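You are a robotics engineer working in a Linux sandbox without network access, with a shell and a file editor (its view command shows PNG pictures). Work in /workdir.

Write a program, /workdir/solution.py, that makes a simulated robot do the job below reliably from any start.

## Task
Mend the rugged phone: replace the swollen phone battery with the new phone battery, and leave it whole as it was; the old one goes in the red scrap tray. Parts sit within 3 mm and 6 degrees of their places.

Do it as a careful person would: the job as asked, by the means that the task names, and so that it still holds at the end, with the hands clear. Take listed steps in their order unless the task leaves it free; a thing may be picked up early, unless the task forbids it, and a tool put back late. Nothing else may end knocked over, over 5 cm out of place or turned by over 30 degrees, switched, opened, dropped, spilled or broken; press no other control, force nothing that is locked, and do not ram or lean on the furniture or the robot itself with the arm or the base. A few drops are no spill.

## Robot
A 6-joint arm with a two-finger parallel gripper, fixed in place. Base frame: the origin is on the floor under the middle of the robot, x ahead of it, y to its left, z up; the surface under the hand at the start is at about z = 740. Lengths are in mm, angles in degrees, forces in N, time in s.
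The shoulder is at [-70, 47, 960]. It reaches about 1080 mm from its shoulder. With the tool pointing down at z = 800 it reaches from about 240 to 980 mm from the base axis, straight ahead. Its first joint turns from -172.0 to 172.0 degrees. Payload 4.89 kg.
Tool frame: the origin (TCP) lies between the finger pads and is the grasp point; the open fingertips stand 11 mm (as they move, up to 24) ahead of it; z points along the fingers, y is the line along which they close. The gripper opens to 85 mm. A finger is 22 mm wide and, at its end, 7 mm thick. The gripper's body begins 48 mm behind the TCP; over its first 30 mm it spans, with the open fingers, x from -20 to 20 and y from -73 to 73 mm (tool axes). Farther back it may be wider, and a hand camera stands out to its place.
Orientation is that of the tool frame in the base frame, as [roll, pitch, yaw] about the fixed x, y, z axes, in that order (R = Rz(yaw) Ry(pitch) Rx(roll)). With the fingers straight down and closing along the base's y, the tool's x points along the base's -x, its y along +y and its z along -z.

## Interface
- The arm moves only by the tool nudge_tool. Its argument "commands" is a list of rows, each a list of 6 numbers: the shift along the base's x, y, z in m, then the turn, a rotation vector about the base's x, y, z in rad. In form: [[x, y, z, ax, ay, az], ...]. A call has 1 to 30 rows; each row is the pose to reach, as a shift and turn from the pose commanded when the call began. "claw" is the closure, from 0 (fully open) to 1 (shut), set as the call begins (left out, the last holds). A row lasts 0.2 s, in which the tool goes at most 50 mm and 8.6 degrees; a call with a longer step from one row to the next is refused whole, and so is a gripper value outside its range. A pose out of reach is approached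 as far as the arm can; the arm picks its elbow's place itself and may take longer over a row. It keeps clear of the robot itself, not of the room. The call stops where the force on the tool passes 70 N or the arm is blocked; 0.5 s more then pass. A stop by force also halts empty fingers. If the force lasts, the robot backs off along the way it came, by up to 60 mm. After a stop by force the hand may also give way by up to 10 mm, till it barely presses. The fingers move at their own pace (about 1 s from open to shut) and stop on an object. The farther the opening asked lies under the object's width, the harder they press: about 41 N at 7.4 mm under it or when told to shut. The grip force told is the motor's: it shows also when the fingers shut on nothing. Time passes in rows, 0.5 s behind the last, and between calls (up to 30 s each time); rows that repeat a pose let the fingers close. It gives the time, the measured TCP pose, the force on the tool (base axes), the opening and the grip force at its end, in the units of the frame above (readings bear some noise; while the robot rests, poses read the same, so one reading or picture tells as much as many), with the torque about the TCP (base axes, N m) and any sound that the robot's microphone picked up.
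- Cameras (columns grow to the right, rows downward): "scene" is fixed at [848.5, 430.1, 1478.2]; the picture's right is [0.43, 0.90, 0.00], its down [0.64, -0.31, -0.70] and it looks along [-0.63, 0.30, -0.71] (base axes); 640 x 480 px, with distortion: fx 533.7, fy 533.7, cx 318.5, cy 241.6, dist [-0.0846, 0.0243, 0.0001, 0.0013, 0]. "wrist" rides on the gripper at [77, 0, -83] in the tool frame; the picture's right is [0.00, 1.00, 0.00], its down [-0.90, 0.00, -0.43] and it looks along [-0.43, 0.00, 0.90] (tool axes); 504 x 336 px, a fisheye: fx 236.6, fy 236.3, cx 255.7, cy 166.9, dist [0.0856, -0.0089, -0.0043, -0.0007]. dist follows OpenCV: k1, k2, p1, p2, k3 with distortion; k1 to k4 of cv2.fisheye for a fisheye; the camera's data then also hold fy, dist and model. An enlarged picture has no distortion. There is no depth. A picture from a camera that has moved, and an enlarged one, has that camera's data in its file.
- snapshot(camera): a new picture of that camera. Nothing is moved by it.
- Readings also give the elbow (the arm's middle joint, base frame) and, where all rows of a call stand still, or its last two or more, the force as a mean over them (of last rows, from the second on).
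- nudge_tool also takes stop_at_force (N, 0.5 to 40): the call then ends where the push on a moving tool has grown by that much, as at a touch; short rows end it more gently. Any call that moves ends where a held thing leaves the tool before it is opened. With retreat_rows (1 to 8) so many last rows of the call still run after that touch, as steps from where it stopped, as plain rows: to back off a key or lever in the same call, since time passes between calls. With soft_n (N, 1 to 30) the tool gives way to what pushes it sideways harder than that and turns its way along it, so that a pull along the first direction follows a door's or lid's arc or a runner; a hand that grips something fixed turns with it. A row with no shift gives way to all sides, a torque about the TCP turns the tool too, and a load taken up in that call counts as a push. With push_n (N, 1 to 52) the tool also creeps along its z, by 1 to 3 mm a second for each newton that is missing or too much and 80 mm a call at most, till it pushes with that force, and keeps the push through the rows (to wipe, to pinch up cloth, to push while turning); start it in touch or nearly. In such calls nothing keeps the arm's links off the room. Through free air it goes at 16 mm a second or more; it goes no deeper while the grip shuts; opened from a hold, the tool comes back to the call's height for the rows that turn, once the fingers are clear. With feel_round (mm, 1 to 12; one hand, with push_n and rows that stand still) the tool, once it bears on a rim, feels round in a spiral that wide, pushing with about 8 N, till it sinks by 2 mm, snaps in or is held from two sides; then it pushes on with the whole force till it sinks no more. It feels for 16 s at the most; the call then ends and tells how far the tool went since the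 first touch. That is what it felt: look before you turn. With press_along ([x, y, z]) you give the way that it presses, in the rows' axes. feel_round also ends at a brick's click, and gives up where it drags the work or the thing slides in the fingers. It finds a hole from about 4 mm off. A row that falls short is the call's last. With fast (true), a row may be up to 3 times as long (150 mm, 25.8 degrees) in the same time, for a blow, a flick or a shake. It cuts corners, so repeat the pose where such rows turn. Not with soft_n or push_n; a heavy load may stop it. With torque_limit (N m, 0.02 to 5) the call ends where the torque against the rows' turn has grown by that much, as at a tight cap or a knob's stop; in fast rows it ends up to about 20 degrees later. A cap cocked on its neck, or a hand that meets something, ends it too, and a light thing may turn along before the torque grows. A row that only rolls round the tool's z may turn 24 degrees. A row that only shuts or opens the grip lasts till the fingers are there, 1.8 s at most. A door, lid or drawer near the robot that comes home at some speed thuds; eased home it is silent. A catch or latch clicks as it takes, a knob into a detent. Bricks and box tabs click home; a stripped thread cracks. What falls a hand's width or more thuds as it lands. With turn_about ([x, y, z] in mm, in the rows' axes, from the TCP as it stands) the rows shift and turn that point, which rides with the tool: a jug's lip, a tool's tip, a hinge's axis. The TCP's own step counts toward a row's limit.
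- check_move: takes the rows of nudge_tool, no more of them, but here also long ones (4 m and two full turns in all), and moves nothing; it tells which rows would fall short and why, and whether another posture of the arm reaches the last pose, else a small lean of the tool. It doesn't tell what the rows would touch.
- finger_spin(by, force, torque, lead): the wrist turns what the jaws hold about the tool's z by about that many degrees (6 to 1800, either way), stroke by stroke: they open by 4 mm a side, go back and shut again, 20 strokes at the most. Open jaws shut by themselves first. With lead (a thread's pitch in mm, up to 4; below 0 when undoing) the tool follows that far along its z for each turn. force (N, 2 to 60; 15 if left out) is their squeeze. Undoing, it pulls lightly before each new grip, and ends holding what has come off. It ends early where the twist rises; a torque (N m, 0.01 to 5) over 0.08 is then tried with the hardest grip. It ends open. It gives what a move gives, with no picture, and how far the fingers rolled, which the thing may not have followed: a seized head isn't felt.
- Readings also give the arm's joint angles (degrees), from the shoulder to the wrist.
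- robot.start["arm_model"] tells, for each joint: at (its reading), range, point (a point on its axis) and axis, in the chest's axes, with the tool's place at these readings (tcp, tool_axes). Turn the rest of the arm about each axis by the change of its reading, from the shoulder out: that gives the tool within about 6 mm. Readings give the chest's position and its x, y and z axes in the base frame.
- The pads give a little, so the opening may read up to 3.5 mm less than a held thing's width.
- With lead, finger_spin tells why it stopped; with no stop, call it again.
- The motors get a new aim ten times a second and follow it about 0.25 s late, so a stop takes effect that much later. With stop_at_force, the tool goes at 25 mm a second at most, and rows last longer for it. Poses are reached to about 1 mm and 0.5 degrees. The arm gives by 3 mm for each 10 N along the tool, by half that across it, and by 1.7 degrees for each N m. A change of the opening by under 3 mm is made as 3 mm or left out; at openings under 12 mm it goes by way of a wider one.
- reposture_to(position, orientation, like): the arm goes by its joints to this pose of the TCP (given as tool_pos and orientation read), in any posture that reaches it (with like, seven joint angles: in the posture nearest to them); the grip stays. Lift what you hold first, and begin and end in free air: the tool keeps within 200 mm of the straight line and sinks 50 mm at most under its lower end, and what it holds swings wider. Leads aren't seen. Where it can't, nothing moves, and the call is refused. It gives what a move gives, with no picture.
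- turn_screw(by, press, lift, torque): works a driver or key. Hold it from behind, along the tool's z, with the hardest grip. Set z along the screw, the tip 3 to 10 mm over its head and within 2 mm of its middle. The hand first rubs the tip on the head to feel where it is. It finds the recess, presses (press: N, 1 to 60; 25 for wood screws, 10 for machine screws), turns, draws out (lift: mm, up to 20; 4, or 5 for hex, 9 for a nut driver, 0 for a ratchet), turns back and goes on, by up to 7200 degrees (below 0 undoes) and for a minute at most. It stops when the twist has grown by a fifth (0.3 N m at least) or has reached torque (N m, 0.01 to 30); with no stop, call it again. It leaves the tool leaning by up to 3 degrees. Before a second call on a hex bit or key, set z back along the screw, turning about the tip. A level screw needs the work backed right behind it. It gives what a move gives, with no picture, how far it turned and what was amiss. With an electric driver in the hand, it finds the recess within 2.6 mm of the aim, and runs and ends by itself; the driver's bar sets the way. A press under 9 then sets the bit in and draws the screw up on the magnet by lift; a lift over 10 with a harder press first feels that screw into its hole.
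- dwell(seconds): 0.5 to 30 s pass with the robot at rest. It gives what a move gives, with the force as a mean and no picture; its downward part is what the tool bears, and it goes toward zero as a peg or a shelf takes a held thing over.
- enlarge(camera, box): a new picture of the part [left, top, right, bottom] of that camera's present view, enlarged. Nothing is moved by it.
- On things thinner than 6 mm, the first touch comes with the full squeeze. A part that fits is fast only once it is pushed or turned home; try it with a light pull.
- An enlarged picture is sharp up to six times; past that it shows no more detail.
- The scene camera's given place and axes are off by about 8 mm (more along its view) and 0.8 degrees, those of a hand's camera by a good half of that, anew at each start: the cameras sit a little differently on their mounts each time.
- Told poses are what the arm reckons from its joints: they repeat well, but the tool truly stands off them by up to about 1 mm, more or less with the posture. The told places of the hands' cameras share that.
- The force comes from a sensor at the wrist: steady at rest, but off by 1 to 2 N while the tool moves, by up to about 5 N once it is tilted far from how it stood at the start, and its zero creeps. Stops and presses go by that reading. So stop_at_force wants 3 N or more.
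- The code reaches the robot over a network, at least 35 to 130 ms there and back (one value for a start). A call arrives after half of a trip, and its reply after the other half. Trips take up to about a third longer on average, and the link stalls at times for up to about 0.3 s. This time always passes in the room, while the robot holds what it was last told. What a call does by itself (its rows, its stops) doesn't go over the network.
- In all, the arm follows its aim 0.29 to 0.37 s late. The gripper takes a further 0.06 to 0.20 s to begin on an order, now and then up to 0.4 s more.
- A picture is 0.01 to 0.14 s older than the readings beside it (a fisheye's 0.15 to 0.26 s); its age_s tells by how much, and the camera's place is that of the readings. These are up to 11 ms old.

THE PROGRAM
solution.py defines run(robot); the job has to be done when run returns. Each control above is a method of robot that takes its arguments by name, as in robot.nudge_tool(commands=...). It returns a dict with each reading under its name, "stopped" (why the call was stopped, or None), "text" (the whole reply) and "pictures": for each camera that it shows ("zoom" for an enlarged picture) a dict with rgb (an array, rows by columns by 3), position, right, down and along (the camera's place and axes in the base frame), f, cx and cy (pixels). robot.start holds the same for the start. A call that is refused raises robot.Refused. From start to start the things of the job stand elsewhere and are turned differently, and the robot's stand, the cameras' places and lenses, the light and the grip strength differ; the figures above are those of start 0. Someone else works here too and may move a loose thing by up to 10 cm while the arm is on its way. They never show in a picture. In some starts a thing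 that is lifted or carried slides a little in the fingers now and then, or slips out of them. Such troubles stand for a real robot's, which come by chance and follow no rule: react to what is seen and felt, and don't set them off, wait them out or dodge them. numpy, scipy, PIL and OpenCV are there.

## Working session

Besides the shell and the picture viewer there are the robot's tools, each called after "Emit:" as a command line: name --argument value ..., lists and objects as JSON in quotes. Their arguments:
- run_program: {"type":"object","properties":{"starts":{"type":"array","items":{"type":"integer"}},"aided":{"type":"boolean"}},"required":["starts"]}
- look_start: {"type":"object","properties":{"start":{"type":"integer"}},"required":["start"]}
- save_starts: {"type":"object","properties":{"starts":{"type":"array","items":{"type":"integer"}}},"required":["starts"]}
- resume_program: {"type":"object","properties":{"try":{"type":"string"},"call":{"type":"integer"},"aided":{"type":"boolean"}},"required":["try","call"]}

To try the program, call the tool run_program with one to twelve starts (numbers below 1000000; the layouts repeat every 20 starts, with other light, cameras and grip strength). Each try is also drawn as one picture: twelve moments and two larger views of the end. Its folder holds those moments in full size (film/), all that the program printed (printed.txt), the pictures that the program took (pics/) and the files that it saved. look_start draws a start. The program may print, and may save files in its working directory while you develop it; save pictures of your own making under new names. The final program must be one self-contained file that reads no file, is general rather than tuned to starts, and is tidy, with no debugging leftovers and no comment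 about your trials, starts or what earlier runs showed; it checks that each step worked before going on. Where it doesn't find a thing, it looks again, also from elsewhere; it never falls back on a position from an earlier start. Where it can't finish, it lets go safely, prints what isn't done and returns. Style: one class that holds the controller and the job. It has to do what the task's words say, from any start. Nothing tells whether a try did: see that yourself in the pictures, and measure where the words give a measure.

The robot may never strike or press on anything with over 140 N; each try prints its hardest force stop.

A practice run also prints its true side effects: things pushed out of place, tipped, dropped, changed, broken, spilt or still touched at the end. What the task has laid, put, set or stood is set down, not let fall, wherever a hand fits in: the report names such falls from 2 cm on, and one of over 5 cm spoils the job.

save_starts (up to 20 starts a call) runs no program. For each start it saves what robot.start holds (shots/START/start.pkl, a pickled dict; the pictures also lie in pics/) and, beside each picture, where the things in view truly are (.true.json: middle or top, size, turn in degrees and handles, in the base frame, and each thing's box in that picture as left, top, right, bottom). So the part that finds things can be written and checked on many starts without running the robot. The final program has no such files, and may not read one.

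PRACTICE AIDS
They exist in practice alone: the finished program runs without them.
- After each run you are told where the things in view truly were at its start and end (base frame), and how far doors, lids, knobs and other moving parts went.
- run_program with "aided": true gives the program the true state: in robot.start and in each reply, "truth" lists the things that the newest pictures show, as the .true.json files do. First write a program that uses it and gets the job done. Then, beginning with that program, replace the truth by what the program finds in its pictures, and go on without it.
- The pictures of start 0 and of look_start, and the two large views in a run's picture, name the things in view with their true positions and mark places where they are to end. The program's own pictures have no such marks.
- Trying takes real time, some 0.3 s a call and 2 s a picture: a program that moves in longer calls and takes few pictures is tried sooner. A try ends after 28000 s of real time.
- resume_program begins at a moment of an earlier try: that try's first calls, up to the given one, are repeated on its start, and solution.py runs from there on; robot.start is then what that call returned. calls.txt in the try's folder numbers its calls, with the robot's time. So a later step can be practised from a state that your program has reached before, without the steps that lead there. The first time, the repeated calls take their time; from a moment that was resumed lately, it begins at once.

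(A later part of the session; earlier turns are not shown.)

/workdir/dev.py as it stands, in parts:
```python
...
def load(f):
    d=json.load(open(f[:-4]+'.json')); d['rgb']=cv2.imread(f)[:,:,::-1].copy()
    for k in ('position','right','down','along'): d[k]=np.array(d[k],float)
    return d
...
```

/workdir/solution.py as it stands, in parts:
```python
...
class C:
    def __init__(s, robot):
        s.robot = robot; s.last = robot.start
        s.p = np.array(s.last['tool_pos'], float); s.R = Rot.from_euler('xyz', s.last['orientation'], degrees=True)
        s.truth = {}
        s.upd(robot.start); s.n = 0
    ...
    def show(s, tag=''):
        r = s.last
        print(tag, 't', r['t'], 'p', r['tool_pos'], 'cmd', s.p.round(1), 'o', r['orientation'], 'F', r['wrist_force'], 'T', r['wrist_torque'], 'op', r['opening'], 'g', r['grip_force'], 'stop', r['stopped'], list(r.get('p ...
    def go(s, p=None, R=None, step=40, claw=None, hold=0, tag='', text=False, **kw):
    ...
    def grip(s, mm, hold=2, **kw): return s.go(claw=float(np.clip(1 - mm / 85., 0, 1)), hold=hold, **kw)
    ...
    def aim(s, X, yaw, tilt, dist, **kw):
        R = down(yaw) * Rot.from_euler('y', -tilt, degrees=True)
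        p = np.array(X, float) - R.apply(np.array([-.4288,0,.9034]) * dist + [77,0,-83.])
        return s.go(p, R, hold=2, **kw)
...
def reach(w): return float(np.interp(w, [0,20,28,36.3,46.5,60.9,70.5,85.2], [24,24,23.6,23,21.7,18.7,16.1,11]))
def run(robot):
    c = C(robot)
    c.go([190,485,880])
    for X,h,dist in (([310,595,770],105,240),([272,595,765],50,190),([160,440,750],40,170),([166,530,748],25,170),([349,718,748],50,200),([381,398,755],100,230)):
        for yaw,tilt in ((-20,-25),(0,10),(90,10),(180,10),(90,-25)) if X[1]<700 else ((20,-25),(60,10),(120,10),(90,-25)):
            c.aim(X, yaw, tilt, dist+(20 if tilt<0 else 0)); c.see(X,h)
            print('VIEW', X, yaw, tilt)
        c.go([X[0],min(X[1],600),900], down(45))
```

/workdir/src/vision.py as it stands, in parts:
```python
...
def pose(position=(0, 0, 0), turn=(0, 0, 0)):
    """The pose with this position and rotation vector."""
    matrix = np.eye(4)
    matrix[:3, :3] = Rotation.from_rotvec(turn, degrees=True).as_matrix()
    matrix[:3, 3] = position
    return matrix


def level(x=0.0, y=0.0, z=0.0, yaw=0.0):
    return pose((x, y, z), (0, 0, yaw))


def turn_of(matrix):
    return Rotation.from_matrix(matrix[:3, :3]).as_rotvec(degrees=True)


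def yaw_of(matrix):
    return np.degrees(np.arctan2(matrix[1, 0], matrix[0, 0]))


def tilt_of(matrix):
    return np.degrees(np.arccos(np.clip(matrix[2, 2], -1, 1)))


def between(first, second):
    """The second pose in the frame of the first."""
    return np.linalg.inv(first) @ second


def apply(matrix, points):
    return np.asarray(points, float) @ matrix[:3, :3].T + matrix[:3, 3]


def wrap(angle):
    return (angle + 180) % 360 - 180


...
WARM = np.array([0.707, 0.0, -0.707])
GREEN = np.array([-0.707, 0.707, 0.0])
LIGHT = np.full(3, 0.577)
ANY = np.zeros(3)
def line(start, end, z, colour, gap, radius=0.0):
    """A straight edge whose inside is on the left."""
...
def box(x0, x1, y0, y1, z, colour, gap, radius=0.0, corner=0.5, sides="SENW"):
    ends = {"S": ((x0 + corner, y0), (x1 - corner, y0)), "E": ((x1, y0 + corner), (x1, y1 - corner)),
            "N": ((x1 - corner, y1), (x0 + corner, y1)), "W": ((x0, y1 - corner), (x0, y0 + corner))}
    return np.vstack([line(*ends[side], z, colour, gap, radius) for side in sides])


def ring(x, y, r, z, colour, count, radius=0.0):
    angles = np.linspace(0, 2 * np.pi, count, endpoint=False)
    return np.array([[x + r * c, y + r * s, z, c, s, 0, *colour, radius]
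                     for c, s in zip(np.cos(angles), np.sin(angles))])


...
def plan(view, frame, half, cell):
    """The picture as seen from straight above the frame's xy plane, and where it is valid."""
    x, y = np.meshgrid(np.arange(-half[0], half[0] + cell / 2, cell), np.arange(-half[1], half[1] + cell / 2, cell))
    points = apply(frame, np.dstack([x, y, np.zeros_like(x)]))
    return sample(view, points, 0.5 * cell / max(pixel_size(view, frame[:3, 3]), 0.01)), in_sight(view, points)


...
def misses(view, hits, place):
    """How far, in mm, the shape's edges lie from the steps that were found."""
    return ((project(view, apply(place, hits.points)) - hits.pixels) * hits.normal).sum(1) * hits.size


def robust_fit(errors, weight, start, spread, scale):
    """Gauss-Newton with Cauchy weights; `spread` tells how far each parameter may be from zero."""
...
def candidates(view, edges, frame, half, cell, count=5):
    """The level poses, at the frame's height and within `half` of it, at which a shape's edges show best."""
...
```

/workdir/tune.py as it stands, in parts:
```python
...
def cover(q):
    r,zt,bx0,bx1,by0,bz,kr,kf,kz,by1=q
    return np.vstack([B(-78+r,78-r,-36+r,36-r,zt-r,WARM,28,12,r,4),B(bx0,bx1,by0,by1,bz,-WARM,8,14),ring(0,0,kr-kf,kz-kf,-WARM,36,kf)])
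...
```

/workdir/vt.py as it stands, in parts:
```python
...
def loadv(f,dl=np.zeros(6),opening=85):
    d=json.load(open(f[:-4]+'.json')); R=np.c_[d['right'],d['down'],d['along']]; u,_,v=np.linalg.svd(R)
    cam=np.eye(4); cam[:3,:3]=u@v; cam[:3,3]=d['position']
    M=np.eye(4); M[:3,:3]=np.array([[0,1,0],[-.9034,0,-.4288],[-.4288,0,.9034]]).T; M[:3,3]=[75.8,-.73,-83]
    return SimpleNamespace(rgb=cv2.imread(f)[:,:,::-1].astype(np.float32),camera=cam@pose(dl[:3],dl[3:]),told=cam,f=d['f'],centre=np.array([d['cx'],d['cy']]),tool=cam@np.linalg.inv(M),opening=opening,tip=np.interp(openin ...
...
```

```bash
cd /workdir; cat > src/shapes.py <<'E'
def battery_edges(stripe):
    return np.vstack([box(-33, 33, 8, 20, 9.1, stripe, 2.5),
                      box(-33, 33, -20, 8.5, 9.1, LIGHT, 2.5, sides="SE"),
                      box(-36, -33.1, -11, 11, 9.3, WARM, 1.5, sides="SEN")])


def describe(name, edges, outline, height, seat=0.0, grip=None, snaps=False, lettering=None):
    """A thing whose origin is on its underside. `outline` is its x0, x1 and half width; `seat` its x in
    the phone; `grip` the x at which it is taken, the fingertips' height and the width between the pads."""
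    return SimpleNamespace(name=name, edges=edges, outline=outline, height=height, seat=seat, grip=grip,
                           snaps=snaps, lettering=lettering)


BATT = [[(-7.1, -1.7), (-7.1, 1.7), (-5.2, 1.7), (-4.7, 0.9), (-5.3, 0), (-7.1, 0)],
        [(-5.3, 0), (-4.5, -0.9), (-5.1, -1.7), (-7.1, -1.7)],
        [(-3.2, -1.8), (-1.6, 1.8), (0, -1.8)], [(-2.6, -0.7), (-0.6, -0.7)],
        [(0.5, 1.7), (7.4, 1.7)], [(2, 1.7), (2, -1.8)], [(5.9, 1.7), (5.9, -1.8)]]

COVER = describe("back cover",
                 np.vstack([box(-74.6, 74.6, -32.6, 32.6, 12.55, WARM, 5, radius=3.4, corner=4),
                            box(-72, -52.1, -2.9, 32.9, 16, -WARM, 2.5),
                            ring(0, 0, 15.95, 25.6, -WARM, 36, radius=1.4)]),
                 (-78, 78, 36), 27, seat=0, grip=(0, 17, 35), snaps=True)
SHIELD = describe("connector shield", box(-12.8, 12.8, -28.3, 28.3, 12, ANY, 1.5),
                  (-13, 13, 28.5), 12, seat=-20.3, grip=(-2, 5.5, 56.7), snaps=True, lettering=BATT)
PLUG = describe("battery connector",
                np.vstack([box(-4.5, 4.5, -7, 7, 10, -WARM, 0.8), box(6.5, 21, -7, 7, 10, WARM, 0.8, sides="SEN")]),
                (-6, 21, 9), 10, seat=-26, grip=(-0.5, 4.7, 18), snaps=True)
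OLD_BATTERY = describe("swollen battery", battery_edges(-GREEN), (-36, 36, 23), 9, seat=23.7, grip=(0, 2, 46))
NEW_BATTERY = describe("new battery", battery_edges(GREEN), (-36, 36, 23), 9, seat=23.7, grip=(0, 2, 46))
TRAY = describe("scrap tray", box(-68.5, 68.5, -50.5, 50.5, 20.5, -GREEN, 4, radius=1.5, corner=12), (-70, 70, 52), 22)
JIG = describe("phone jig", None, (-116, 116, 52), 12)
BOARD_EDGES = box(-73, -17, -32.5, 32.5, 0.35, -WARM, 2)

TABLE_GUESS = 740.0
PHONE_FLOOR = 22.0      # of the phone's inside, over the table
TRAY_FLOOR = 4.0
CARRY_HEIGHT = 41.0     # of a carried part's underside, over the table
FINGERS_DOWN = pose(turn=(0, 180, 0))


def fingertip(opening):
    """How far the fingertips stand ahead of the TCP."""
    return float(np.interp(opening, [20, 28, 36.3, 46.5, 60.9, 70.5, 85.2], [24, 23.6, 23, 21.7, 18.7, 16.1, 11]))


def middle(thing):
    return np.array([(thing.outline[0] + thing.outline[1]) / 2, 0, thing.height])


def extent(thing):
    return float(np.hypot((thing.outline[1] - thing.outline[0]) / 2, thing.outline[2]))


def gap_to(thing, place, points):
    """How far points are from a thing's outline as seen from above; negative inside it."""
    local = apply(np.linalg.inv(place), points)
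    x0, x1, half = thing.outline
    return np.max([x0 - local[..., 0], local[..., 0] - x1, np.abs(local[..., 1]) - half], axis=0)

E
cat > src/vision2.py <<'E'


def lettering_match(view, thing, place):
    """How well the lettering on a thing's top agrees with the picture."""
    cell, half = 0.15, (10.5, 4.5)
    grey = plan(view, place @ level(z=thing.height), half, cell)[0].mean(2)
    ink = np.zeros_like(grey)
    cv2.polylines(ink, [np.int32(np.round((np.array(s) + half) / cell)) for s in thing.lettering], False, -1.0, 4)
    grey, ink = (cv2.GaussianBlur(a, (0, 0), 1.5) - cv2.GaussianBlur(a, (0, 0), 7) for a in (grey, ink))
    return float(cv2.matchTemplate(grey, ink[6:-6, 6:-6], cv2.TM_CCOEFF_NORMED).max())


def identify(view, thing, guess, spread, reach=3.0):
    """Fits a thing near `guess`; lettering tells it from look-alikes and shows which way round it lies."""
    found = fit(view, thing.edges, guess, spread, reach)
    if thing.lettering and found.score > 0:
        ways = [found.place, found.place @ level(yaw=180)]
        matches = [lettering_match(view, thing, way) for way in ways]
        found.place = ways[int(np.argmax(matches))]
        found.score *= min(1.0, max(matches) / 0.5)
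    return found


def bare_table(view, frame, half, cell):
    """Which cells around the frame show nothing but the table top."""
    image, valid = plan(view, frame, half, cell)
    image = np.log(cv2.GaussianBlur(image, (0, 0), 0.8) + 10)
    light = image.mean(2)
    tint = image - light[..., None]
    off_colour = np.linalg.norm(tint - np.median(tint[valid], axis=0), axis=2) > 0.11
    off_light = np.abs(light - np.median(light[valid])) > 0.55
    uneven = cv2.morphologyEx(light, cv2.MORPH_GRADIENT, np.ones((3, 3))) > 0.1
    return valid & ~(off_colour | off_light | uneven)
E
cat > src/job.py <<'E'


# How far a fit may stray from its guess: x, y, z and the turns about them.
LYING = (5, 5, 0.15, 0.1, 0.1, 5)
ROUGHLY = (15, 15, 10, 1, 1, 8)
ANYHOW = (10, 10, 10, 10, 10, 10)
HELD = (3, 0.5, 0.2, 0.2, 0.3, 4)
SURE = 0.6


class Setback(Exception):
    """A step didn't work."""


class PhoneRepair:
    """Drives the arm and swaps the phone's battery."""

    def __init__(self, robot):
        self.robot = robot
        self.reading = robot.start
        self.aim = self.tool()
        self.mount = np.eye(4)      # correction of the hand camera's told pose
        self.table = TABLE_GUESS
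        self.phone = None           # middle of the phone's inside, x away from its camera end
        self.bench = None           # on the table under the phone, with the robot towards -y
        self.places = {}            # where each thing was last seen
        self.holding = None
        self.in_hand = None         # the held part's pose in the tool frame
        self.sounds = ""

    # ----- The arm -----

    def tool(self):
        matrix = pose(self.reading["tool_pos"])
        matrix[:3, :3] = Rotation.from_euler("xyz", self.reading["orientation"], degrees=True).as_matrix()
        return matrix

    def wrist_angle(self, target):
        """The last joint's angle at an upright pose, taken nearest to the middle of its range."""
        tool = self.tool()
        swing = np.degrees(np.arctan2(target[1, 3], target[0, 3]) - np.arctan2(tool[1, 3], tool[0, 3]))
        return wrap(self.reading["joint angles"][-1] + swing - yaw_of(target) + yaw_of(tool))

    def nudge(self, poses, **options):
        """Runs one call through these poses and tells whether it was stopped."""
        rows = [[*((p[:3, 3] - self.aim[:3, 3]) / 1000), *np.radians(turn_of(p @ np.linalg.inv(self.aim)))]
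                for p in poses]
        self.reading = self.robot.nudge_tool(commands=[[float(v) for v in row] for row in rows], **options)
        stopped = self.reading["stopped"] is not None
        self.aim = self.tool() if stopped else poses[-1]
        self.sounds += " ".join(line for line in self.reading["text"].splitlines() if line.startswith("heard"))
        if self.holding and self.reading["opening"] < self.held_width - 4:
            part, self.holding = self.holding, None
            self.places[part.name] = self.tool() @ self.in_hand
            raise Setback(f"the {part.name} slipped out of the fingers")
        return stopped

    def glide(self, target, step=40.0, rest=2, **options):
        """Moves in a straight line, turning the way that the wrist allows; tells whether it was stopped."""
        start = self.aim
        spin = wrap(yaw_of(target) - yaw_of(start))
        if abs(spin) > 20:
            spin += 360 * round((self.reading["joint angles"][-1] - self.wrist_angle(target) - spin) / 360)
        lean = turn_of(between(level(yaw=spin) @ start, target))
        shift = target[:3, 3] - start[:3, 3]
        count = int(max(np.linalg.norm(shift) / step, (abs(spin) + np.linalg.norm(lean)) / 8)) + 1
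        poses = []
        for share in np.arange(1, count + 1) / count:
            poses.append(level(yaw=share * spin) @ start @ pose(turn=share * lean))
            poses[-1][:3, 3] = start[:3, 3] + share * shift
        for first in range(0, count, 20):
            if self.nudge(poses[first:first + 20] + poses[-1:] * (rest if first + 20 >= count else 0), **options):
                return True
        return False

    def move(self, target, **options):
        if self.glide(target, **options):
            raise Setback(f"a move was stopped: {self.reading['stopped']}")

    def feel(self, target, step=1.5, force=3.0):
        """Creeps towards the target and tells whether something was touched."""
        return self.glide(target, step=step, rest=1, stop_at_force=force)

    def settle(self, target, tolerance=0.35):
        """Goes to a pose and trims off the sideways error that the joints' friction leaves."""
        self.move(target, step=10)
        for _ in range(3):
            error = (target[:3, 3] - self.tool()[:3, 3]) * [1, 1, 0]
            if np.linalg.norm(error) < tolerance:
                break
            self.move(pose(0.7 * error) @ self.aim)

    def rise(self, z, step=25.0):
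        if z > self.aim[2, 3] + 1:
            self.move(level(z=z - self.aim[2, 3]) @ self.aim, step=step, rest=0)

    def travel(self, target, **options):
        """Goes up, across and down, so that the hand and its load pass over everything on the table."""
        lowest = self.in_hand[2, 3] + CARRY_HEIGHT if self.holding else 24 + CARRY_HEIGHT + 15
        height = max(self.table + lowest, target[2, 3])
        self.rise(height)
        over = level(z=height - target[2, 3]) @ target
        if height > target[2, 3] + 1 or self.aim[2, 3] > height + 60:
            self.move(level(z=self.aim[2, 3] - height) @ over, step=25 if self.holding else 40, rest=0, **options)
        self.move(target, step=25 if self.holding else 40, **options)

    def fingers(self, opening, rows=4):
        self.nudge([self.aim] * rows, claw=closure(opening))

    # ----- The cameras -----

    def view_of(self, picture, on_hand):
        told = pose(picture["position"])
        told[:3, :3] = Rotation.from_matrix(np.column_stack([picture[k] for k in ("right", "down", "along")])).as_matrix()
        opening = self.reading["opening"]
        return SimpleNamespace(rgb=np.asarray(picture["rgb"], np.float32), f=picture["f"],
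                               centre=np.array([picture["cx"], picture["cy"]]), told=told,
                               camera=told @ self.mount if on_hand else told, tool=self.tool() if on_hand else None,
                               opening=opening, tip=fingertip(opening))

    def look(self, point, radius, camera="wrist"):
        """An enlarged picture of what lies within `radius` of a point."""
        lens, on_hand = self.robot.start["pictures"][camera], camera == "wrist"
        eye = self.view_of(lens, False).told
        if on_hand:
            eye = self.tool() @ between(self.first_tool, eye) @ self.mount
        ray = apply(np.linalg.inv(eye), point)
        angle = np.arctan2(np.hypot(*ray[:2]), ray[2])
        off_axis = angle * (1 + lens["dist"][0] * angle ** 2) if on_hand else np.tan(angle)
        centre = np.array([lens["cx"], lens["cy"]]) + lens["f"] * off_axis * ray[:2] / max(np.hypot(*ray[:2]), 1e-6)
        size = np.array(lens["rgb"].shape[1::-1])
        half = np.minimum(max(lens["f"] * np.arctan(radius / np.linalg.norm(ray)), 36), size / 2)
        centre = np.clip(centre, half, size - half)
        corners = [int(round(v)) for v in (*(centre - half), *(centre + half))]
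        return self.view_of(self.robot.enlarge(camera=camera, box=corners)["pictures"]["zoom"], on_hand)

    def look_at(self, thing, place, margin=8.0, camera="wrist"):
        return self.look(apply(place, middle(thing)), extent(thing) + margin, camera)

    def hover(self, place, height, ahead=0.0, **options):
        """Brings the hand, fingers down, `height` over the table above a place."""
        self.travel(level(*place[:2, 3], self.table + height, yaw_of(place)) @ level(x=ahead) @ FINGERS_DOWN, **options)

    def recognise(self, thing, view, centre, half, heights, camera="wrist"):
        """Searches a wide view for a thing and confirms it in an enlarged one."""
        for height in heights:
            frame = level(*centre[:2], self.table + height)
            cell = float(np.clip(extent(thing) / 28, 0.8, 3))
            rough = [fit(view, thing.edges, place, ROUGHLY, 2.5 * cell)
                     for place in candidates(view, thing.edges, frame, half, cell)]
            for guess in sorted((r for r in rough if r.score > 0.4), key=lambda r: -r.score)[:2]:
                found = identify(self.look_at(thing, guess.place, 15, camera), thing, guess.place, ROUGHLY)
                if found.score > SURE:
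                    return found.place
        return None

    def from_scene(self, thing, centre, half, height):
        return self.recognise(thing, self.look(np.r_[centre[:2], self.table], 1e4, "scene"), centre, half, [height], "scene")

    def search(self, thing):
        """Looks for a thing around its last place, and then all over the bench."""
        spots = [self.bench @ level(x, y) for x in (0, -190, 190) for y in (20, -170)]
        last = self.places.get(thing.name)
        if last is None:
            last = self.from_scene(thing, self.bench[:3, 3], 450, 0)
        if last is not None:
            x, y, _ = between(self.bench, last)[:3, 3]
            spots = [self.bench @ level(x, min(y, 90), 0, yaw) for yaw in (0, 90)] + spots
        for spot in spots + [spot @ level(yaw=90) for spot in spots[-6:]]:
            self.hover(spot, 230, ahead=20, claw=0.0)
            view = self.look(spot[:3, 3], 230)
            place = self.recognise(thing, view, spot[:3, 3], 170, (0, PHONE_FLOOR + 4, 13))
            if place is not None:
                self.places[thing.name] = place
                return place
        raise Setback(f"the {thing.name} wasn't found")

    def measure(self, thing, guess):
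        """The pose of a thing near `guess`, or None. One that lies flat gets its support's height."""
        view = self.look_at(thing, guess, 14)
        loose = identify(view, thing, guess, ANYHOW, 4)
        if loose.score < SURE:
            return None
        place = loose.place
        for support in (0, TRAY_FLOOR, PHONE_FLOOR):
            if abs(place[2, 3] - self.table - support) < 2.5 and tilt_of(place) < 5:
                flat = identify(view, thing, level(*place[:2, 3], self.table + support, yaw_of(place)), LYING, 2)
                if flat.score > 0.8 * loose.score:
                    place = level(*flat.place[:2, 3], self.table + support, yaw_of(flat.place))
                    break
        self.places[thing.name] = place
        return place

    # ----- Getting to know the phone -----

    def find_phone(self):
        """Finds the closed phone with the scene camera, else with the hand's, staying above the leaflet."""
        scene = self.robot.start["pictures"]["scene"]
        centre = scene["position"] + scene["along"] * (self.table - scene["position"][2]) / scene["along"][2]
        self.rise(self.table + 320)
        bearing = np.degrees(np.arctan2(centre[1], centre[0]))
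        for offset in (None, 0, -28, 28, -56, 56):
            if offset is not None:
                spot = level(yaw=bearing + offset) @ level(x=580)
                self.hover(spot, 320)
                view = self.look(np.r_[spot[:2, 3], self.table], 1e4)
                place = self.recognise(COVER, view, spot[:3, 3], 250, [PHONE_FLOOR])
                if place is not None:
                    return place
            hint = self.from_scene(COVER, centre, 550, PHONE_FLOOR)
            if hint is not None:
                self.hover(self.upright(hint), 320)
                found = fit(self.look_at(COVER, hint, 50), COVER.edges, hint, (30, 30, 10, 1, 1, 8), 25)
                found = fit(self.look_at(COVER, found.place, 15), COVER.edges, found.place, ROUGHLY)
                if found.score > SURE:
                    return found.place
        raise Setback("the phone wasn't found")

    def upright(self, place, limit=90):
        """The level frame at a place, turned round if the wrist would else be twisted past `limit`."""
        frame = level(*place[:3, 3], yaw_of(place))
        return frame if abs(self.wrist_angle(frame @ FINGERS_DOWN)) <= limit else frame @ level(yaw=180)

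    def calibrate(self, cover):
        """Feels the phone's height, then solves for its pose and the camera's mounting from several sides."""
        facing = 0 if np.linalg.inv(cover)[1, 3] < 0 else 180
        self.bench = level(*cover[:2, 3], self.table, yaw_of(cover) + facing)
        self.hover(self.bench, cover[2, 3] - self.table + COVER.height + 48, claw=closure(14))
        if not self.feel(level(z=-50) @ self.aim, step=2.5):
            raise Setback("the phone's cover wasn't felt")
        floor = self.tool()[2, 3] - fingertip(self.reading["opening"]) - COVER.height
        self.table = floor - PHONE_FLOOR
        sightings = []
        for yaw, height, ahead in ((0, 200, -30), (90, 130, 10), (180, 130, 10), (180, 200, 30), (0, 110, 10)):
            self.hover(self.bench @ level(yaw=yaw), height, ahead, claw=0.0)
            view = self.look_at(COVER, cover, 12)
            found = fit(view, COVER.edges, cover, (15, 15, 10, 2, 2, 8), 12)
            found = fit(view, COVER.edges, found.place, ANYHOW, 1.5)
            if found.score > SURE:
                sightings.append((view, found.hits))
        if len(sightings) < 4:
            raise Setback("the phone wasn't seen well enough")

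        def phone(values):
            return level(cover[0, 3] + values[6], cover[1, 3] + values[7], floor, yaw_of(cover) + values[8])

        def errors(values):
            for view, _ in sightings:
                view.camera = view.told @ pose(values[:3], values[3:6])
            return np.concatenate([misses(view, hits, phone(values)) for view, hits in sightings])

        values = np.zeros(9)
        for scale in (5, 1, 0.4):
            values = robust_fit(errors, np.concatenate([hits.weight for _, hits in sightings]), values,
                                (10, 10, 10, 1, 1, 1, 20, 20, 5), scale)
        if np.median(np.abs(errors(values))) > 0.4:
            raise Setback("the views of the phone don't agree")
        self.mount, self.phone = pose(values[:3], values[3:6]), phone(values)
        self.bench = self.phone @ level(z=-PHONE_FLOOR, yaw=facing)
        self.places[JIG.name] = self.bench
        for part in (COVER, SHIELD, PLUG, OLD_BATTERY):
            self.places[part.name] = self.seat(part)

    def seat(self, part):
        return self.phone @ level(x=part.seat)

    def is_seated(self, part, place):
        offset = between(self.seat(part), place)
        return np.linalg.norm(offset[:3, 3]) < 1.6 and np.linalg.norm(turn_of(offset)) < 2.5

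    # ----- Handling parts -----

    def observe(self, thing):
        """Brings the hand over a thing and returns its pose, searching for it if it has moved."""
        place = self.places.get(thing.name)
        for _ in range(3):
            if place is None:
                place = self.search(thing)
            height = place[2, 3] - self.table + thing.height + 30 + 0.6 * extent(thing)
            self.hover(self.upright(place, self.twist_limit(thing)), max(height, 75), ahead=10, claw=0.0)
            place = self.measure(thing, place)
            if place is not None:
                return place
        raise Setback(f"the {thing.name} can't be made out")

    @staticmethod
    def twist_limit(thing):
        return 140 if thing.snaps else 90

    def grasp_for(self, part, place):
        """The tool pose and width at which to take a part: by its sides, or by its ends if the sides are hemmed in."""
        x, tip, width = part.grip
        x0, x1, _ = part.outline
        options = []
        for frame, span in ((place @ level(x, 0, tip), width), (place @ level((x0 + x1) / 2, 0, tip, 90), x1 - x0)):
            pads = apply(frame, [(u, side * (span / 2 + v), 0) for u in (-11, 0, 11) for v in (0, 11) for side in (-1, 1)])
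            room = min([gap_to(other, self.places[other.name], pads).min() for other in LOOSE + [JIG, TRAY]
                        if other is not part and other.name in self.places and
                        self.places[other.name][2, 3] < place[2, 3] + 2 < self.places[other.name][2, 3] + other.height],
                       default=10)
            if abs(self.wrist_angle(frame @ FINGERS_DOWN)) > self.twist_limit(part):
                frame = frame @ level(yaw=180)
            options.append((room, frame @ level(z=fingertip(span)) @ FINGERS_DOWN, span))
        by_sides = part is COVER or place[2, 3] > self.table + 2 or options[0][0] > min(1, options[1][0])
        return options[0 if by_sides else 1][1:] + (by_sides,)

    def pick(self, part, place):
        """Takes a part and lifts it; tells whether it sits in the fingers as it must for fitting."""
        grasp, width, by_sides = self.grasp_for(part, place)
        above = grasp @ level(z=part.grip[1] - part.height - 6)
        self.travel(above, claw=closure(width + 9))
        self.settle(above, 0.6)
        self.feel(self.aim @ level(z=between(above, grasp)[2, 3]), step=3, force=4)
        short = between(self.tool(), grasp)[2, 3]
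        if short > part.height - part.grip[1] - 3:
            raise Setback(f"the fingers found no room beside the {part.name}")
        self.fingers(0, rows=5)
        if abs(self.reading["opening"] - width) > 3.5:
            self.fingers(width + 9)
            raise Setback(f"the fingers didn't close on the {part.name}")
        seen = between(self.tool(), place)
        self.in_hand = level(y=-seen[1, 3]) @ seen
        self.holding, self.held_width = part, width
        self.move(self.aim @ level(z=-10), step=2, rest=0)
        return by_sides and short < 1.5

    def release(self):
        part, self.holding = self.holding, None
        self.places[part.name] = self.tool() @ self.in_hand
        self.fingers(self.held_width + 8)
        self.move(level(z=part.height + 5) @ self.aim, step=6, rest=0)

    def tool_for(self, place):
        return place @ np.linalg.inv(self.in_hand)

    def set_down(self, place):
        """Lowers the held part till it stands at a place, and lets go; tells whether the place was free."""
        self.travel(self.tool_for(level(z=CARRY_HEIGHT + self.table - place[2, 3]) @ place))
        touched = self.feel(self.tool_for(level(z=10) @ place), step=5, force=4) or self.feel(self.tool_for(level(z=-8) @ place))
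        if touched and (self.tool() @ self.in_hand)[2, 3] > place[2, 3] + 7.5:
            return False
        self.release()
        return True

    def free_spots(self, part):
        """Bare places for a part in front of the phone, the nearest first."""
        x0, x1, half = part.outline
        need, cell, span = np.array([(x1 - x0) / 2 + 22, half + 30]), 2.0, (260, 160)
        spots = []
        for x in (0, -170, 170):
            frame = self.bench @ level(x, -170)
            self.hover(frame, 260, ahead=20, claw=0.0)
            free = bare_table(self.look(frame[:3, 3], 1e4), frame, span, cell)
            grid = np.dstack(np.meshgrid(*(np.arange(-s, s + 1, cell) for s in span), 0)).astype(float)
            points = apply(frame, grid)
            for other in LOOSE + [JIG, TRAY]:
                if other.name in self.places:
                    free &= gap_to(other, self.places[other.name], points) > 0
            free = cv2.erode(free.astype(np.uint8), np.ones(2 * (need[::-1] / cell).astype(int) + 1), borderValue=0) > 0
            for point in sorted(points[free], key=lambda p: np.linalg.norm(p - self.bench[:3, 3])):
                if all(np.linalg.norm(point - spot) > 60 for spot in spots):
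                    spots.append(point)
            if len(spots) >= 2:
                break
        if not spots:
            raise Setback(f"there is no room to put the {part.name} down")
        return [level(*spot, yaw_of(self.phone)) @ level(x=-(x0 + x1) / 2) for spot in spots[:4]]

    def park(self, spots):
        if not any(self.set_down(spot) for spot in spots):
            raise Setback("no place on the table was free")

    def check_grip(self, part):
        """Measures where the held part sits in the fingers; tells whether it has kept its height and lean."""
        expected = self.tool() @ self.in_hand
        view = self.look_at(part, expected, 6)
        found = fit(view, part.edges, expected, HELD, 3)
        loose = fit(view, part.edges, found.place, (10, 0.5, 10, 0.3, 10, 4), 4)
        if found.score < max(SURE, loose.score - 0.2):
            if loose.score > SURE:
                self.in_hand = between(self.tool(), loose.place)
            return False
        self.in_hand = between(self.tool(), found.place)
        return True

    def height_over_seat(self, part):
        return between(self.seat(part), self.tool() @ self.in_hand)[2, 3]

    def press(self, force):
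        """Pushes down till the force is reached or a catch snaps."""
        for _ in range(6):
            missing = force - self.reading["wrist_force"][2] + self.rest_force
            if missing < 2 or "snap" in self.sounds:
                break
            self.glide(level(z=-min(missing / 2.6, 4)) @ self.aim, step=1.5)

    def relax(self):
        self.move(level(z=self.tool()[2, 3] - 0.7 - self.aim[2, 3]) @ self.aim, step=5, rest=1)

    def insert(self, part):
        """Lowers the held part into its seat and presses it home; tells whether it went in."""
        seat = self.seat(part)
        self.travel(self.tool_for(level(z=10) @ seat))
        for dx, dy in ((0, 0), (0, 0), (1, 0), (-1, 0), (0, 1), (0, -1)):
            if not self.check_grip(part):
                return False
            self.settle(self.tool_for(seat @ level(dx, dy, 6)))
            self.sounds, self.rest_force = "", self.reading["wrist_force"][2]
            self.feel(level(z=-9) @ self.aim, step=1)
            self.press(8)
            if self.height_over_seat(part) < (2.0 if part.snaps else 1.2):
                if part.snaps:
                    self.press(36)
                if not part.snaps or "snap" in self.sounds:
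                    self.relax()
                    self.release()
                    return True
            self.move(self.tool_for(level(z=10) @ seat), step=4)
        return False

    # ----- The job -----

    def take_out(self, part):
        """Takes a part off the phone and stands it on the table."""
        spots = self.free_spots(part)
        place = self.observe(part)
        if place[2, 3] > self.table + 2.5:
            self.pick(part, place)
            self.park(spots)
            place = self.observe(part)
        if place[2, 3] > self.table + 2.5:
            raise Setback(f"the {part.name} doesn't lie on the table")

    def is_scrapped(self):
        place = self.observe(OLD_BATTERY)
        corners = apply(place, [(x, y, 0) for x in OLD_BATTERY.outline[:2] for y in (-23, 23)])
        return place[2, 3] < self.table + 15 and gap_to(TRAY, self.observe(TRAY), corners).max() < 0

    def scrap(self, part):
        """Lays the swollen battery in the tray."""
        if between(self.bench, self.places[part.name])[2, 3] < 15 and self.is_scrapped():
            return
        tray = self.upright(self.observe(TRAY))
        self.pick(part, self.observe(part))
        held = wrap(yaw_of(self.tool() @ self.in_hand) - yaw_of(tray))
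        if not self.set_down(level(*tray[:2, 3], self.table + TRAY_FLOOR, yaw_of(tray) + 180 * (abs(held) > 90))):
            raise Setback("something is in the way over the tray")
        if not self.is_scrapped():
            raise Setback("the swollen battery isn't in the tray")

    def put_in(self, part):
        """Fits a part into the phone."""
        self.spots = self.free_spots(part)
        if not self.pick(part, self.observe(part)) or not self.insert(part):
            raise Setback(f"the {part.name} has to be taken anew")
        if not self.is_seated(part, self.observe(part)):
            raise Setback(f"the {part.name} isn't in its seat")

    def let_go(self):
        """Stands whatever is held on the table and draws the hand back."""
        if self.holding:
            self.park(self.spots)
        self.rise(self.table + 110)

    def persist(self, step, part):
        for _ in range(6):
            try:
                self.let_go()
                return step(part)
            except Setback as setback:
                print(f"Trying again: {setback}.")
        raise Setback(f"gave up on the {part.name}")

    def run(self):
        steps = [("take off the back cover", self.take_out, COVER),
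                 ("take off the connector shield", self.take_out, SHIELD),
                 ("unplug the battery connector", self.take_out, PLUG),
                 ("put the swollen battery in the scrap tray", self.scrap, OLD_BATTERY),
                 ("put in the new battery", self.put_in, NEW_BATTERY),
                 ("plug in the battery connector", self.put_in, PLUG),
                 ("fit the connector shield", self.put_in, SHIELD),
                 ("fit the back cover", self.put_in, COVER)]
        self.first_tool = self.tool()
        try:
            self.calibrate(self.find_phone())
            while steps:
                self.persist(*steps[0][1:])
                print(f"Done: {steps.pop(0)[0]}.")
        except (Setback, self.robot.Refused) as trouble:
            print(f"Stopped: {trouble}. Not done: {'; '.join(step[0] for step in steps)}.")
        try:
            self.let_go()
        except (Setback, self.robot.Refused) as trouble:
            print(f"The hand isn't clear: {trouble}.")


def closure(opening):
    return float(np.clip(1 - opening / 85, 0, 1))


LOOSE = [COVER, SHIELD, PLUG, OLD_BATTERY, NEW_BATTERY]


def run(robot):
    PhoneRepair(robot).run()
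E
cat > src/debug.py <<'E'


# ===== development logging =====
import pickle, time, traceback
_LOG = []
def _p6(T): return np.round(np.r_[T[:3,3],Rotation.from_matrix(T[:3,:3]).as_euler('xyz',degrees=True)],2).tolist()
_S = {}
def _name(edges):
    for t in LOOSE+[TRAY]:
        if t.edges is edges: return t.name
    return 'board'
_fit = fit
def fit(view, edges, guess, spread, reach=3.0):
    r = _fit(view, edges, guess, spread, reach)
    j = _S['job']; rel = between(j.phone, r.place) if j.phone is not None else r.place
    print('      fit', _name(edges), 'pic', view.n, spread[2], 'score %.2f' % r.score, _p6(rel))
    _LOG.append(dict(n=view.n, name=_name(edges), guess=guess, spread=spread, reach=reach, place=r.place, score=r.score, phone=j.phone, table=j.table, holding=j.holding.name if j.holding else None, camera=view.camera.copy(), mount=j.mount))
    return r
_lm = lettering_match
def lettering_match(*a):
    r = _lm(*a); print('      lettering %.2f' % r); return r
_VIEWS = {}
_look = PhoneRepair.look
def look(self, *a, **k):
    v = _look(self, *a, **k); v.n = len(_VIEWS); _S['calls'] += 1
    _VIEWS[v.n] = {**vars(v), 'rgb': cv2.imencode('.png', v.rgb.astype(np.uint8))[1]}
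    return v
PhoneRepair.look = look
_nudge = PhoneRepair.nudge
def nudge(self, poses, **o):
    try: return _nudge(self, poses, **o)
    finally:
        r = self.reading; _S['calls'] += 1
        rel = between(self.phone, self.tool() @ FINGERS_DOWN) if self.phone is not None else self.tool() @ FINGERS_DOWN
        print('    #%d t%.0f' % (_S['calls'], r['t']), _p6(rel), 'err', np.round(self.tool()[:3,3]-self.aim[:3,3],1).tolist(), 'F', r['wrist_force'], 'op', r['opening'], r['grip_force'], 'j6', r['joint angles'][-1], (r['stopped'] or '')[:90], ' '.join(l for l in r['text'].splitlines() if l.startswith('heard')))
PhoneRepair.nudge = nudge
def _trace(name):
    f = getattr(PhoneRepair, name)
    def g(self, *a, **k):
        print('  >', name, *[x.name for x in a if hasattr(x, 'name')])
        r = f(self, *a, **k)
        if name == 'calibrate': print('  CALIB mount', _p6(self.mount), 'phone', _p6(self.phone))
        if name == 'height_over_seat': print('  HEIGHT %.2f' % r, _p6(between(self.seat(a[0]), self.tool() @ self.in_hand)))
        if name == 'check_grip': print('  GRIP', a[0].name, r, _p6(FINGERS_DOWN @ self.in_hand))
        if name == 'free_spots': print('  SPOTS', [_p6(between(self.phone, s))[:2] for s in r])
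        return r
    setattr(PhoneRepair, name, g)
for _n in ('calibrate','search','observe','pick','set_down','insert','check_grip','height_over_seat','free_spots','release'): _trace(_n)
def run(robot):
    j = _S['job'] = PhoneRepair(robot); _S['calls'] = 0
    #HOOK
    try: j.run()
    except Exception: print('CRASH', traceback.format_exc())
    pickle.dump((_VIEWS, _LOG), open('log.pkl', 'wb'))
E
cat > build.py <<'E'
import sys
R=lambda n: open('/workdir/src/%s.py'%n).read()
s=R('vision').replace('#SHAPES\n',R('shapes'))+R('vision2')+R('job')
if len(sys.argv)>1:
    s+=R('debug')
    if len(sys.argv)>2: s=s.replace('def run(robot):\n    j =',R(sys.argv[2])+'\ndef run(robot):\n    j =').replace('#HOOK','hook(j)')
open('/workdir/solution.py','w').write(s)
E
sed -i "s#^src=.*#R_=lambda n: open('/workdir/src/%s.py'%n).read(); exec(R_('vision').replace('\#SHAPES',R_('shapes'))+R_('vision2')+R_('job'))#" vt.py
cat > t2.py <<'E'
from vt import *
import pickle
for s in range(20):
    d=pickle.load(open(f'shots/{s}/start.pkl','rb')); p=d['pictures']['scene']
    K=np.array([[p['f'],0,p['cx']],[0,p['f'],p['cy']],[0,0,1]]); p['rgb']=cv2.undistort(p['rgb'],K,p['dist'])
    j=PhoneRepair(SimpleNamespace(start=d)); v=j.view_of(p,False)
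    c=p['position']+p['along']*(740-p['position'][2])/p['along'][2]
    T={t['name']:t for t in json.load(open(f'shots/{s}/pics/000_scene.true.json'))['things']}
    out=[]
    for th,nm,h,half in ((COVER,'phone back cover',22,550),(NEW_BATTERY,'new phone battery',0,450),(TRAY,'red scrap tray',0,450)):
        cell=float(np.clip(extent(th)/28,.8,3)); t=time.time()
        R=sorted([fit(v,th.edges,q,ROUGHLY,2.5*cell) for q in candidates(v,th.edges,level(*c[:2],740+h),half,cell)],key=lambda r:-r.score)
        tr=T[nm].get('centre',T[nm].get('top'))
        out.append(' '.join('%.2f(%.0f,%.0f)'%(r.score,np.linalg.norm(r.place[:2,3]-tr[:2]),wrap(yaw_of(r.place)-T[nm]['yaw'])) for r in R[:2])+' %.1fs'%(time.time()-t))
        c=np.array(T['phone back cover']['centre'])
    print(s,' | '.join(out))
E
python3 t2.py; python3 build.py d
```

```text
0 0.95(17,1) 0.55(24,-179) 0.9s | 0.89(21,3) 0.55(584,56) 2.7s | 1.00(14,-179) 0.91(267,1) 0.5s
1 0.99(9,0) 0.51(266,-6) 0.6s | 0.96(6,0) 0.55(9,-0) 2.0s | 1.00(11,0) 0.49(37,1) 0.5s
2 0.97(1,-0) 0.46(246,-3) 0.8s | 0.97(2,-0) 0.56(15,-0) 2.6s | 1.00(4,-0) 0.61(236,-1) 0.5s
3 0.95(9,-1) 0.58(26,180) 0.8s | 0.93(14,-1) 0.47(479,-111) 2.4s | 1.00(7,179) 0.91(240,-1) 0.5s
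4 0.98(6,0) 0.47(24,-0) 0.8s | 0.96(2,1) 0.53(21,1) 2.4s | 1.00(10,-180) 0.92(208,0) 0.5s
5 0.85(18,-1) 0.56(14,179) 0.8s | 0.69(17,1) 0.51(299,-39) 2.4s | 1.00(21,-1) 0.51(226,-0) 0.5s
6 0.94(7,-1) 0.43(286,2) 0.7s | 0.46(465,-25) 0.45(479,-25) 2.3s | 1.00(8,180) 0.49(31,179) 0.5s
7 0.90(7,-0) 0.65(25,-180) 0.8s | 0.93(7,-0) 0.50(532,70) 2.4s | 1.00(6,-0) 0.74(215,-0) 0.3s
8 0.96(30,-0) 0.58(48,-179) 0.7s | 0.96(28,0) 0.53(14,-1) 2.2s | 1.00(28,0) 0.53(200,0) 0.4s
9 0.98(20,1) 0.45(225,-0) 0.6s | 1.00(18,0) 0.55(6,0) 2.2s | 1.00(27,-179) 0.67(195,1) 0.5s
10 0.90(5,-0) 0.53(31,179) 0.7s | 1.00(4,-0) 0.57(20,-1) 2.0s | 1.00(10,180) 0.67(233,-1) 0.4s
11 0.93(9,-0) 0.48(216,7) 0.6s | 0.96(9,-0) 0.55(14,0) 1.8s | 1.00(7,0) 0.53(203,0) 0.4s
12 0.93(10,0) 0.46(256,5) 0.5s | 0.94(11,0) 0.53(32,2) 1.8s | 1.00(13,0) 0.65(244,0) 0.4s
13 0.94(10,-0) 0.56(45,-178) 0.6s | 0.85(12,0) 0.52(313,60) 2.1s | 1.00(9,180) 0.51(21,-0) 0.3s
14 0.98(23,0) 0.57(49,-179) 0.5s | 0.95(25,0) 0.51(404,-26) 2.0s | 1.00(23,0) 0.91(219,0) 0.5s
15 0.98(11,0) 0.42(250,7) 0.6s | 0.97(11,1) 0.53(301,-77) 1.8s | 1.00(16,0) 0.66(206,0) 0.4s
16 0.98(4,-0) 0.47(32,-1) 0.8s | 0.87(1,-0) 0.50(154,166) 2.5s | 1.00(2,179) 0.91(216,-1) 0.5s
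17 0.99(13,-0) 0.46(309,15) 0.8s | 0.95(11,-1) 0.48(487,-147) 2.4s | 1.00(13,0) 0.74(206,0) 0.5s
18 0.91(19,0) 0.43(46,-0) 0.8s | 0.99(21,0) 0.55(15,0) 2.4s | 1.00(16,-180) 0.65(232,0) 0.5s
19 0.93(8,1) 0.51(159,-7) 0.8s | 0.97(5,0) 0.57(19,0) 2.4s | 1.00(9,1) 0.67(243,0) 0.5s
```

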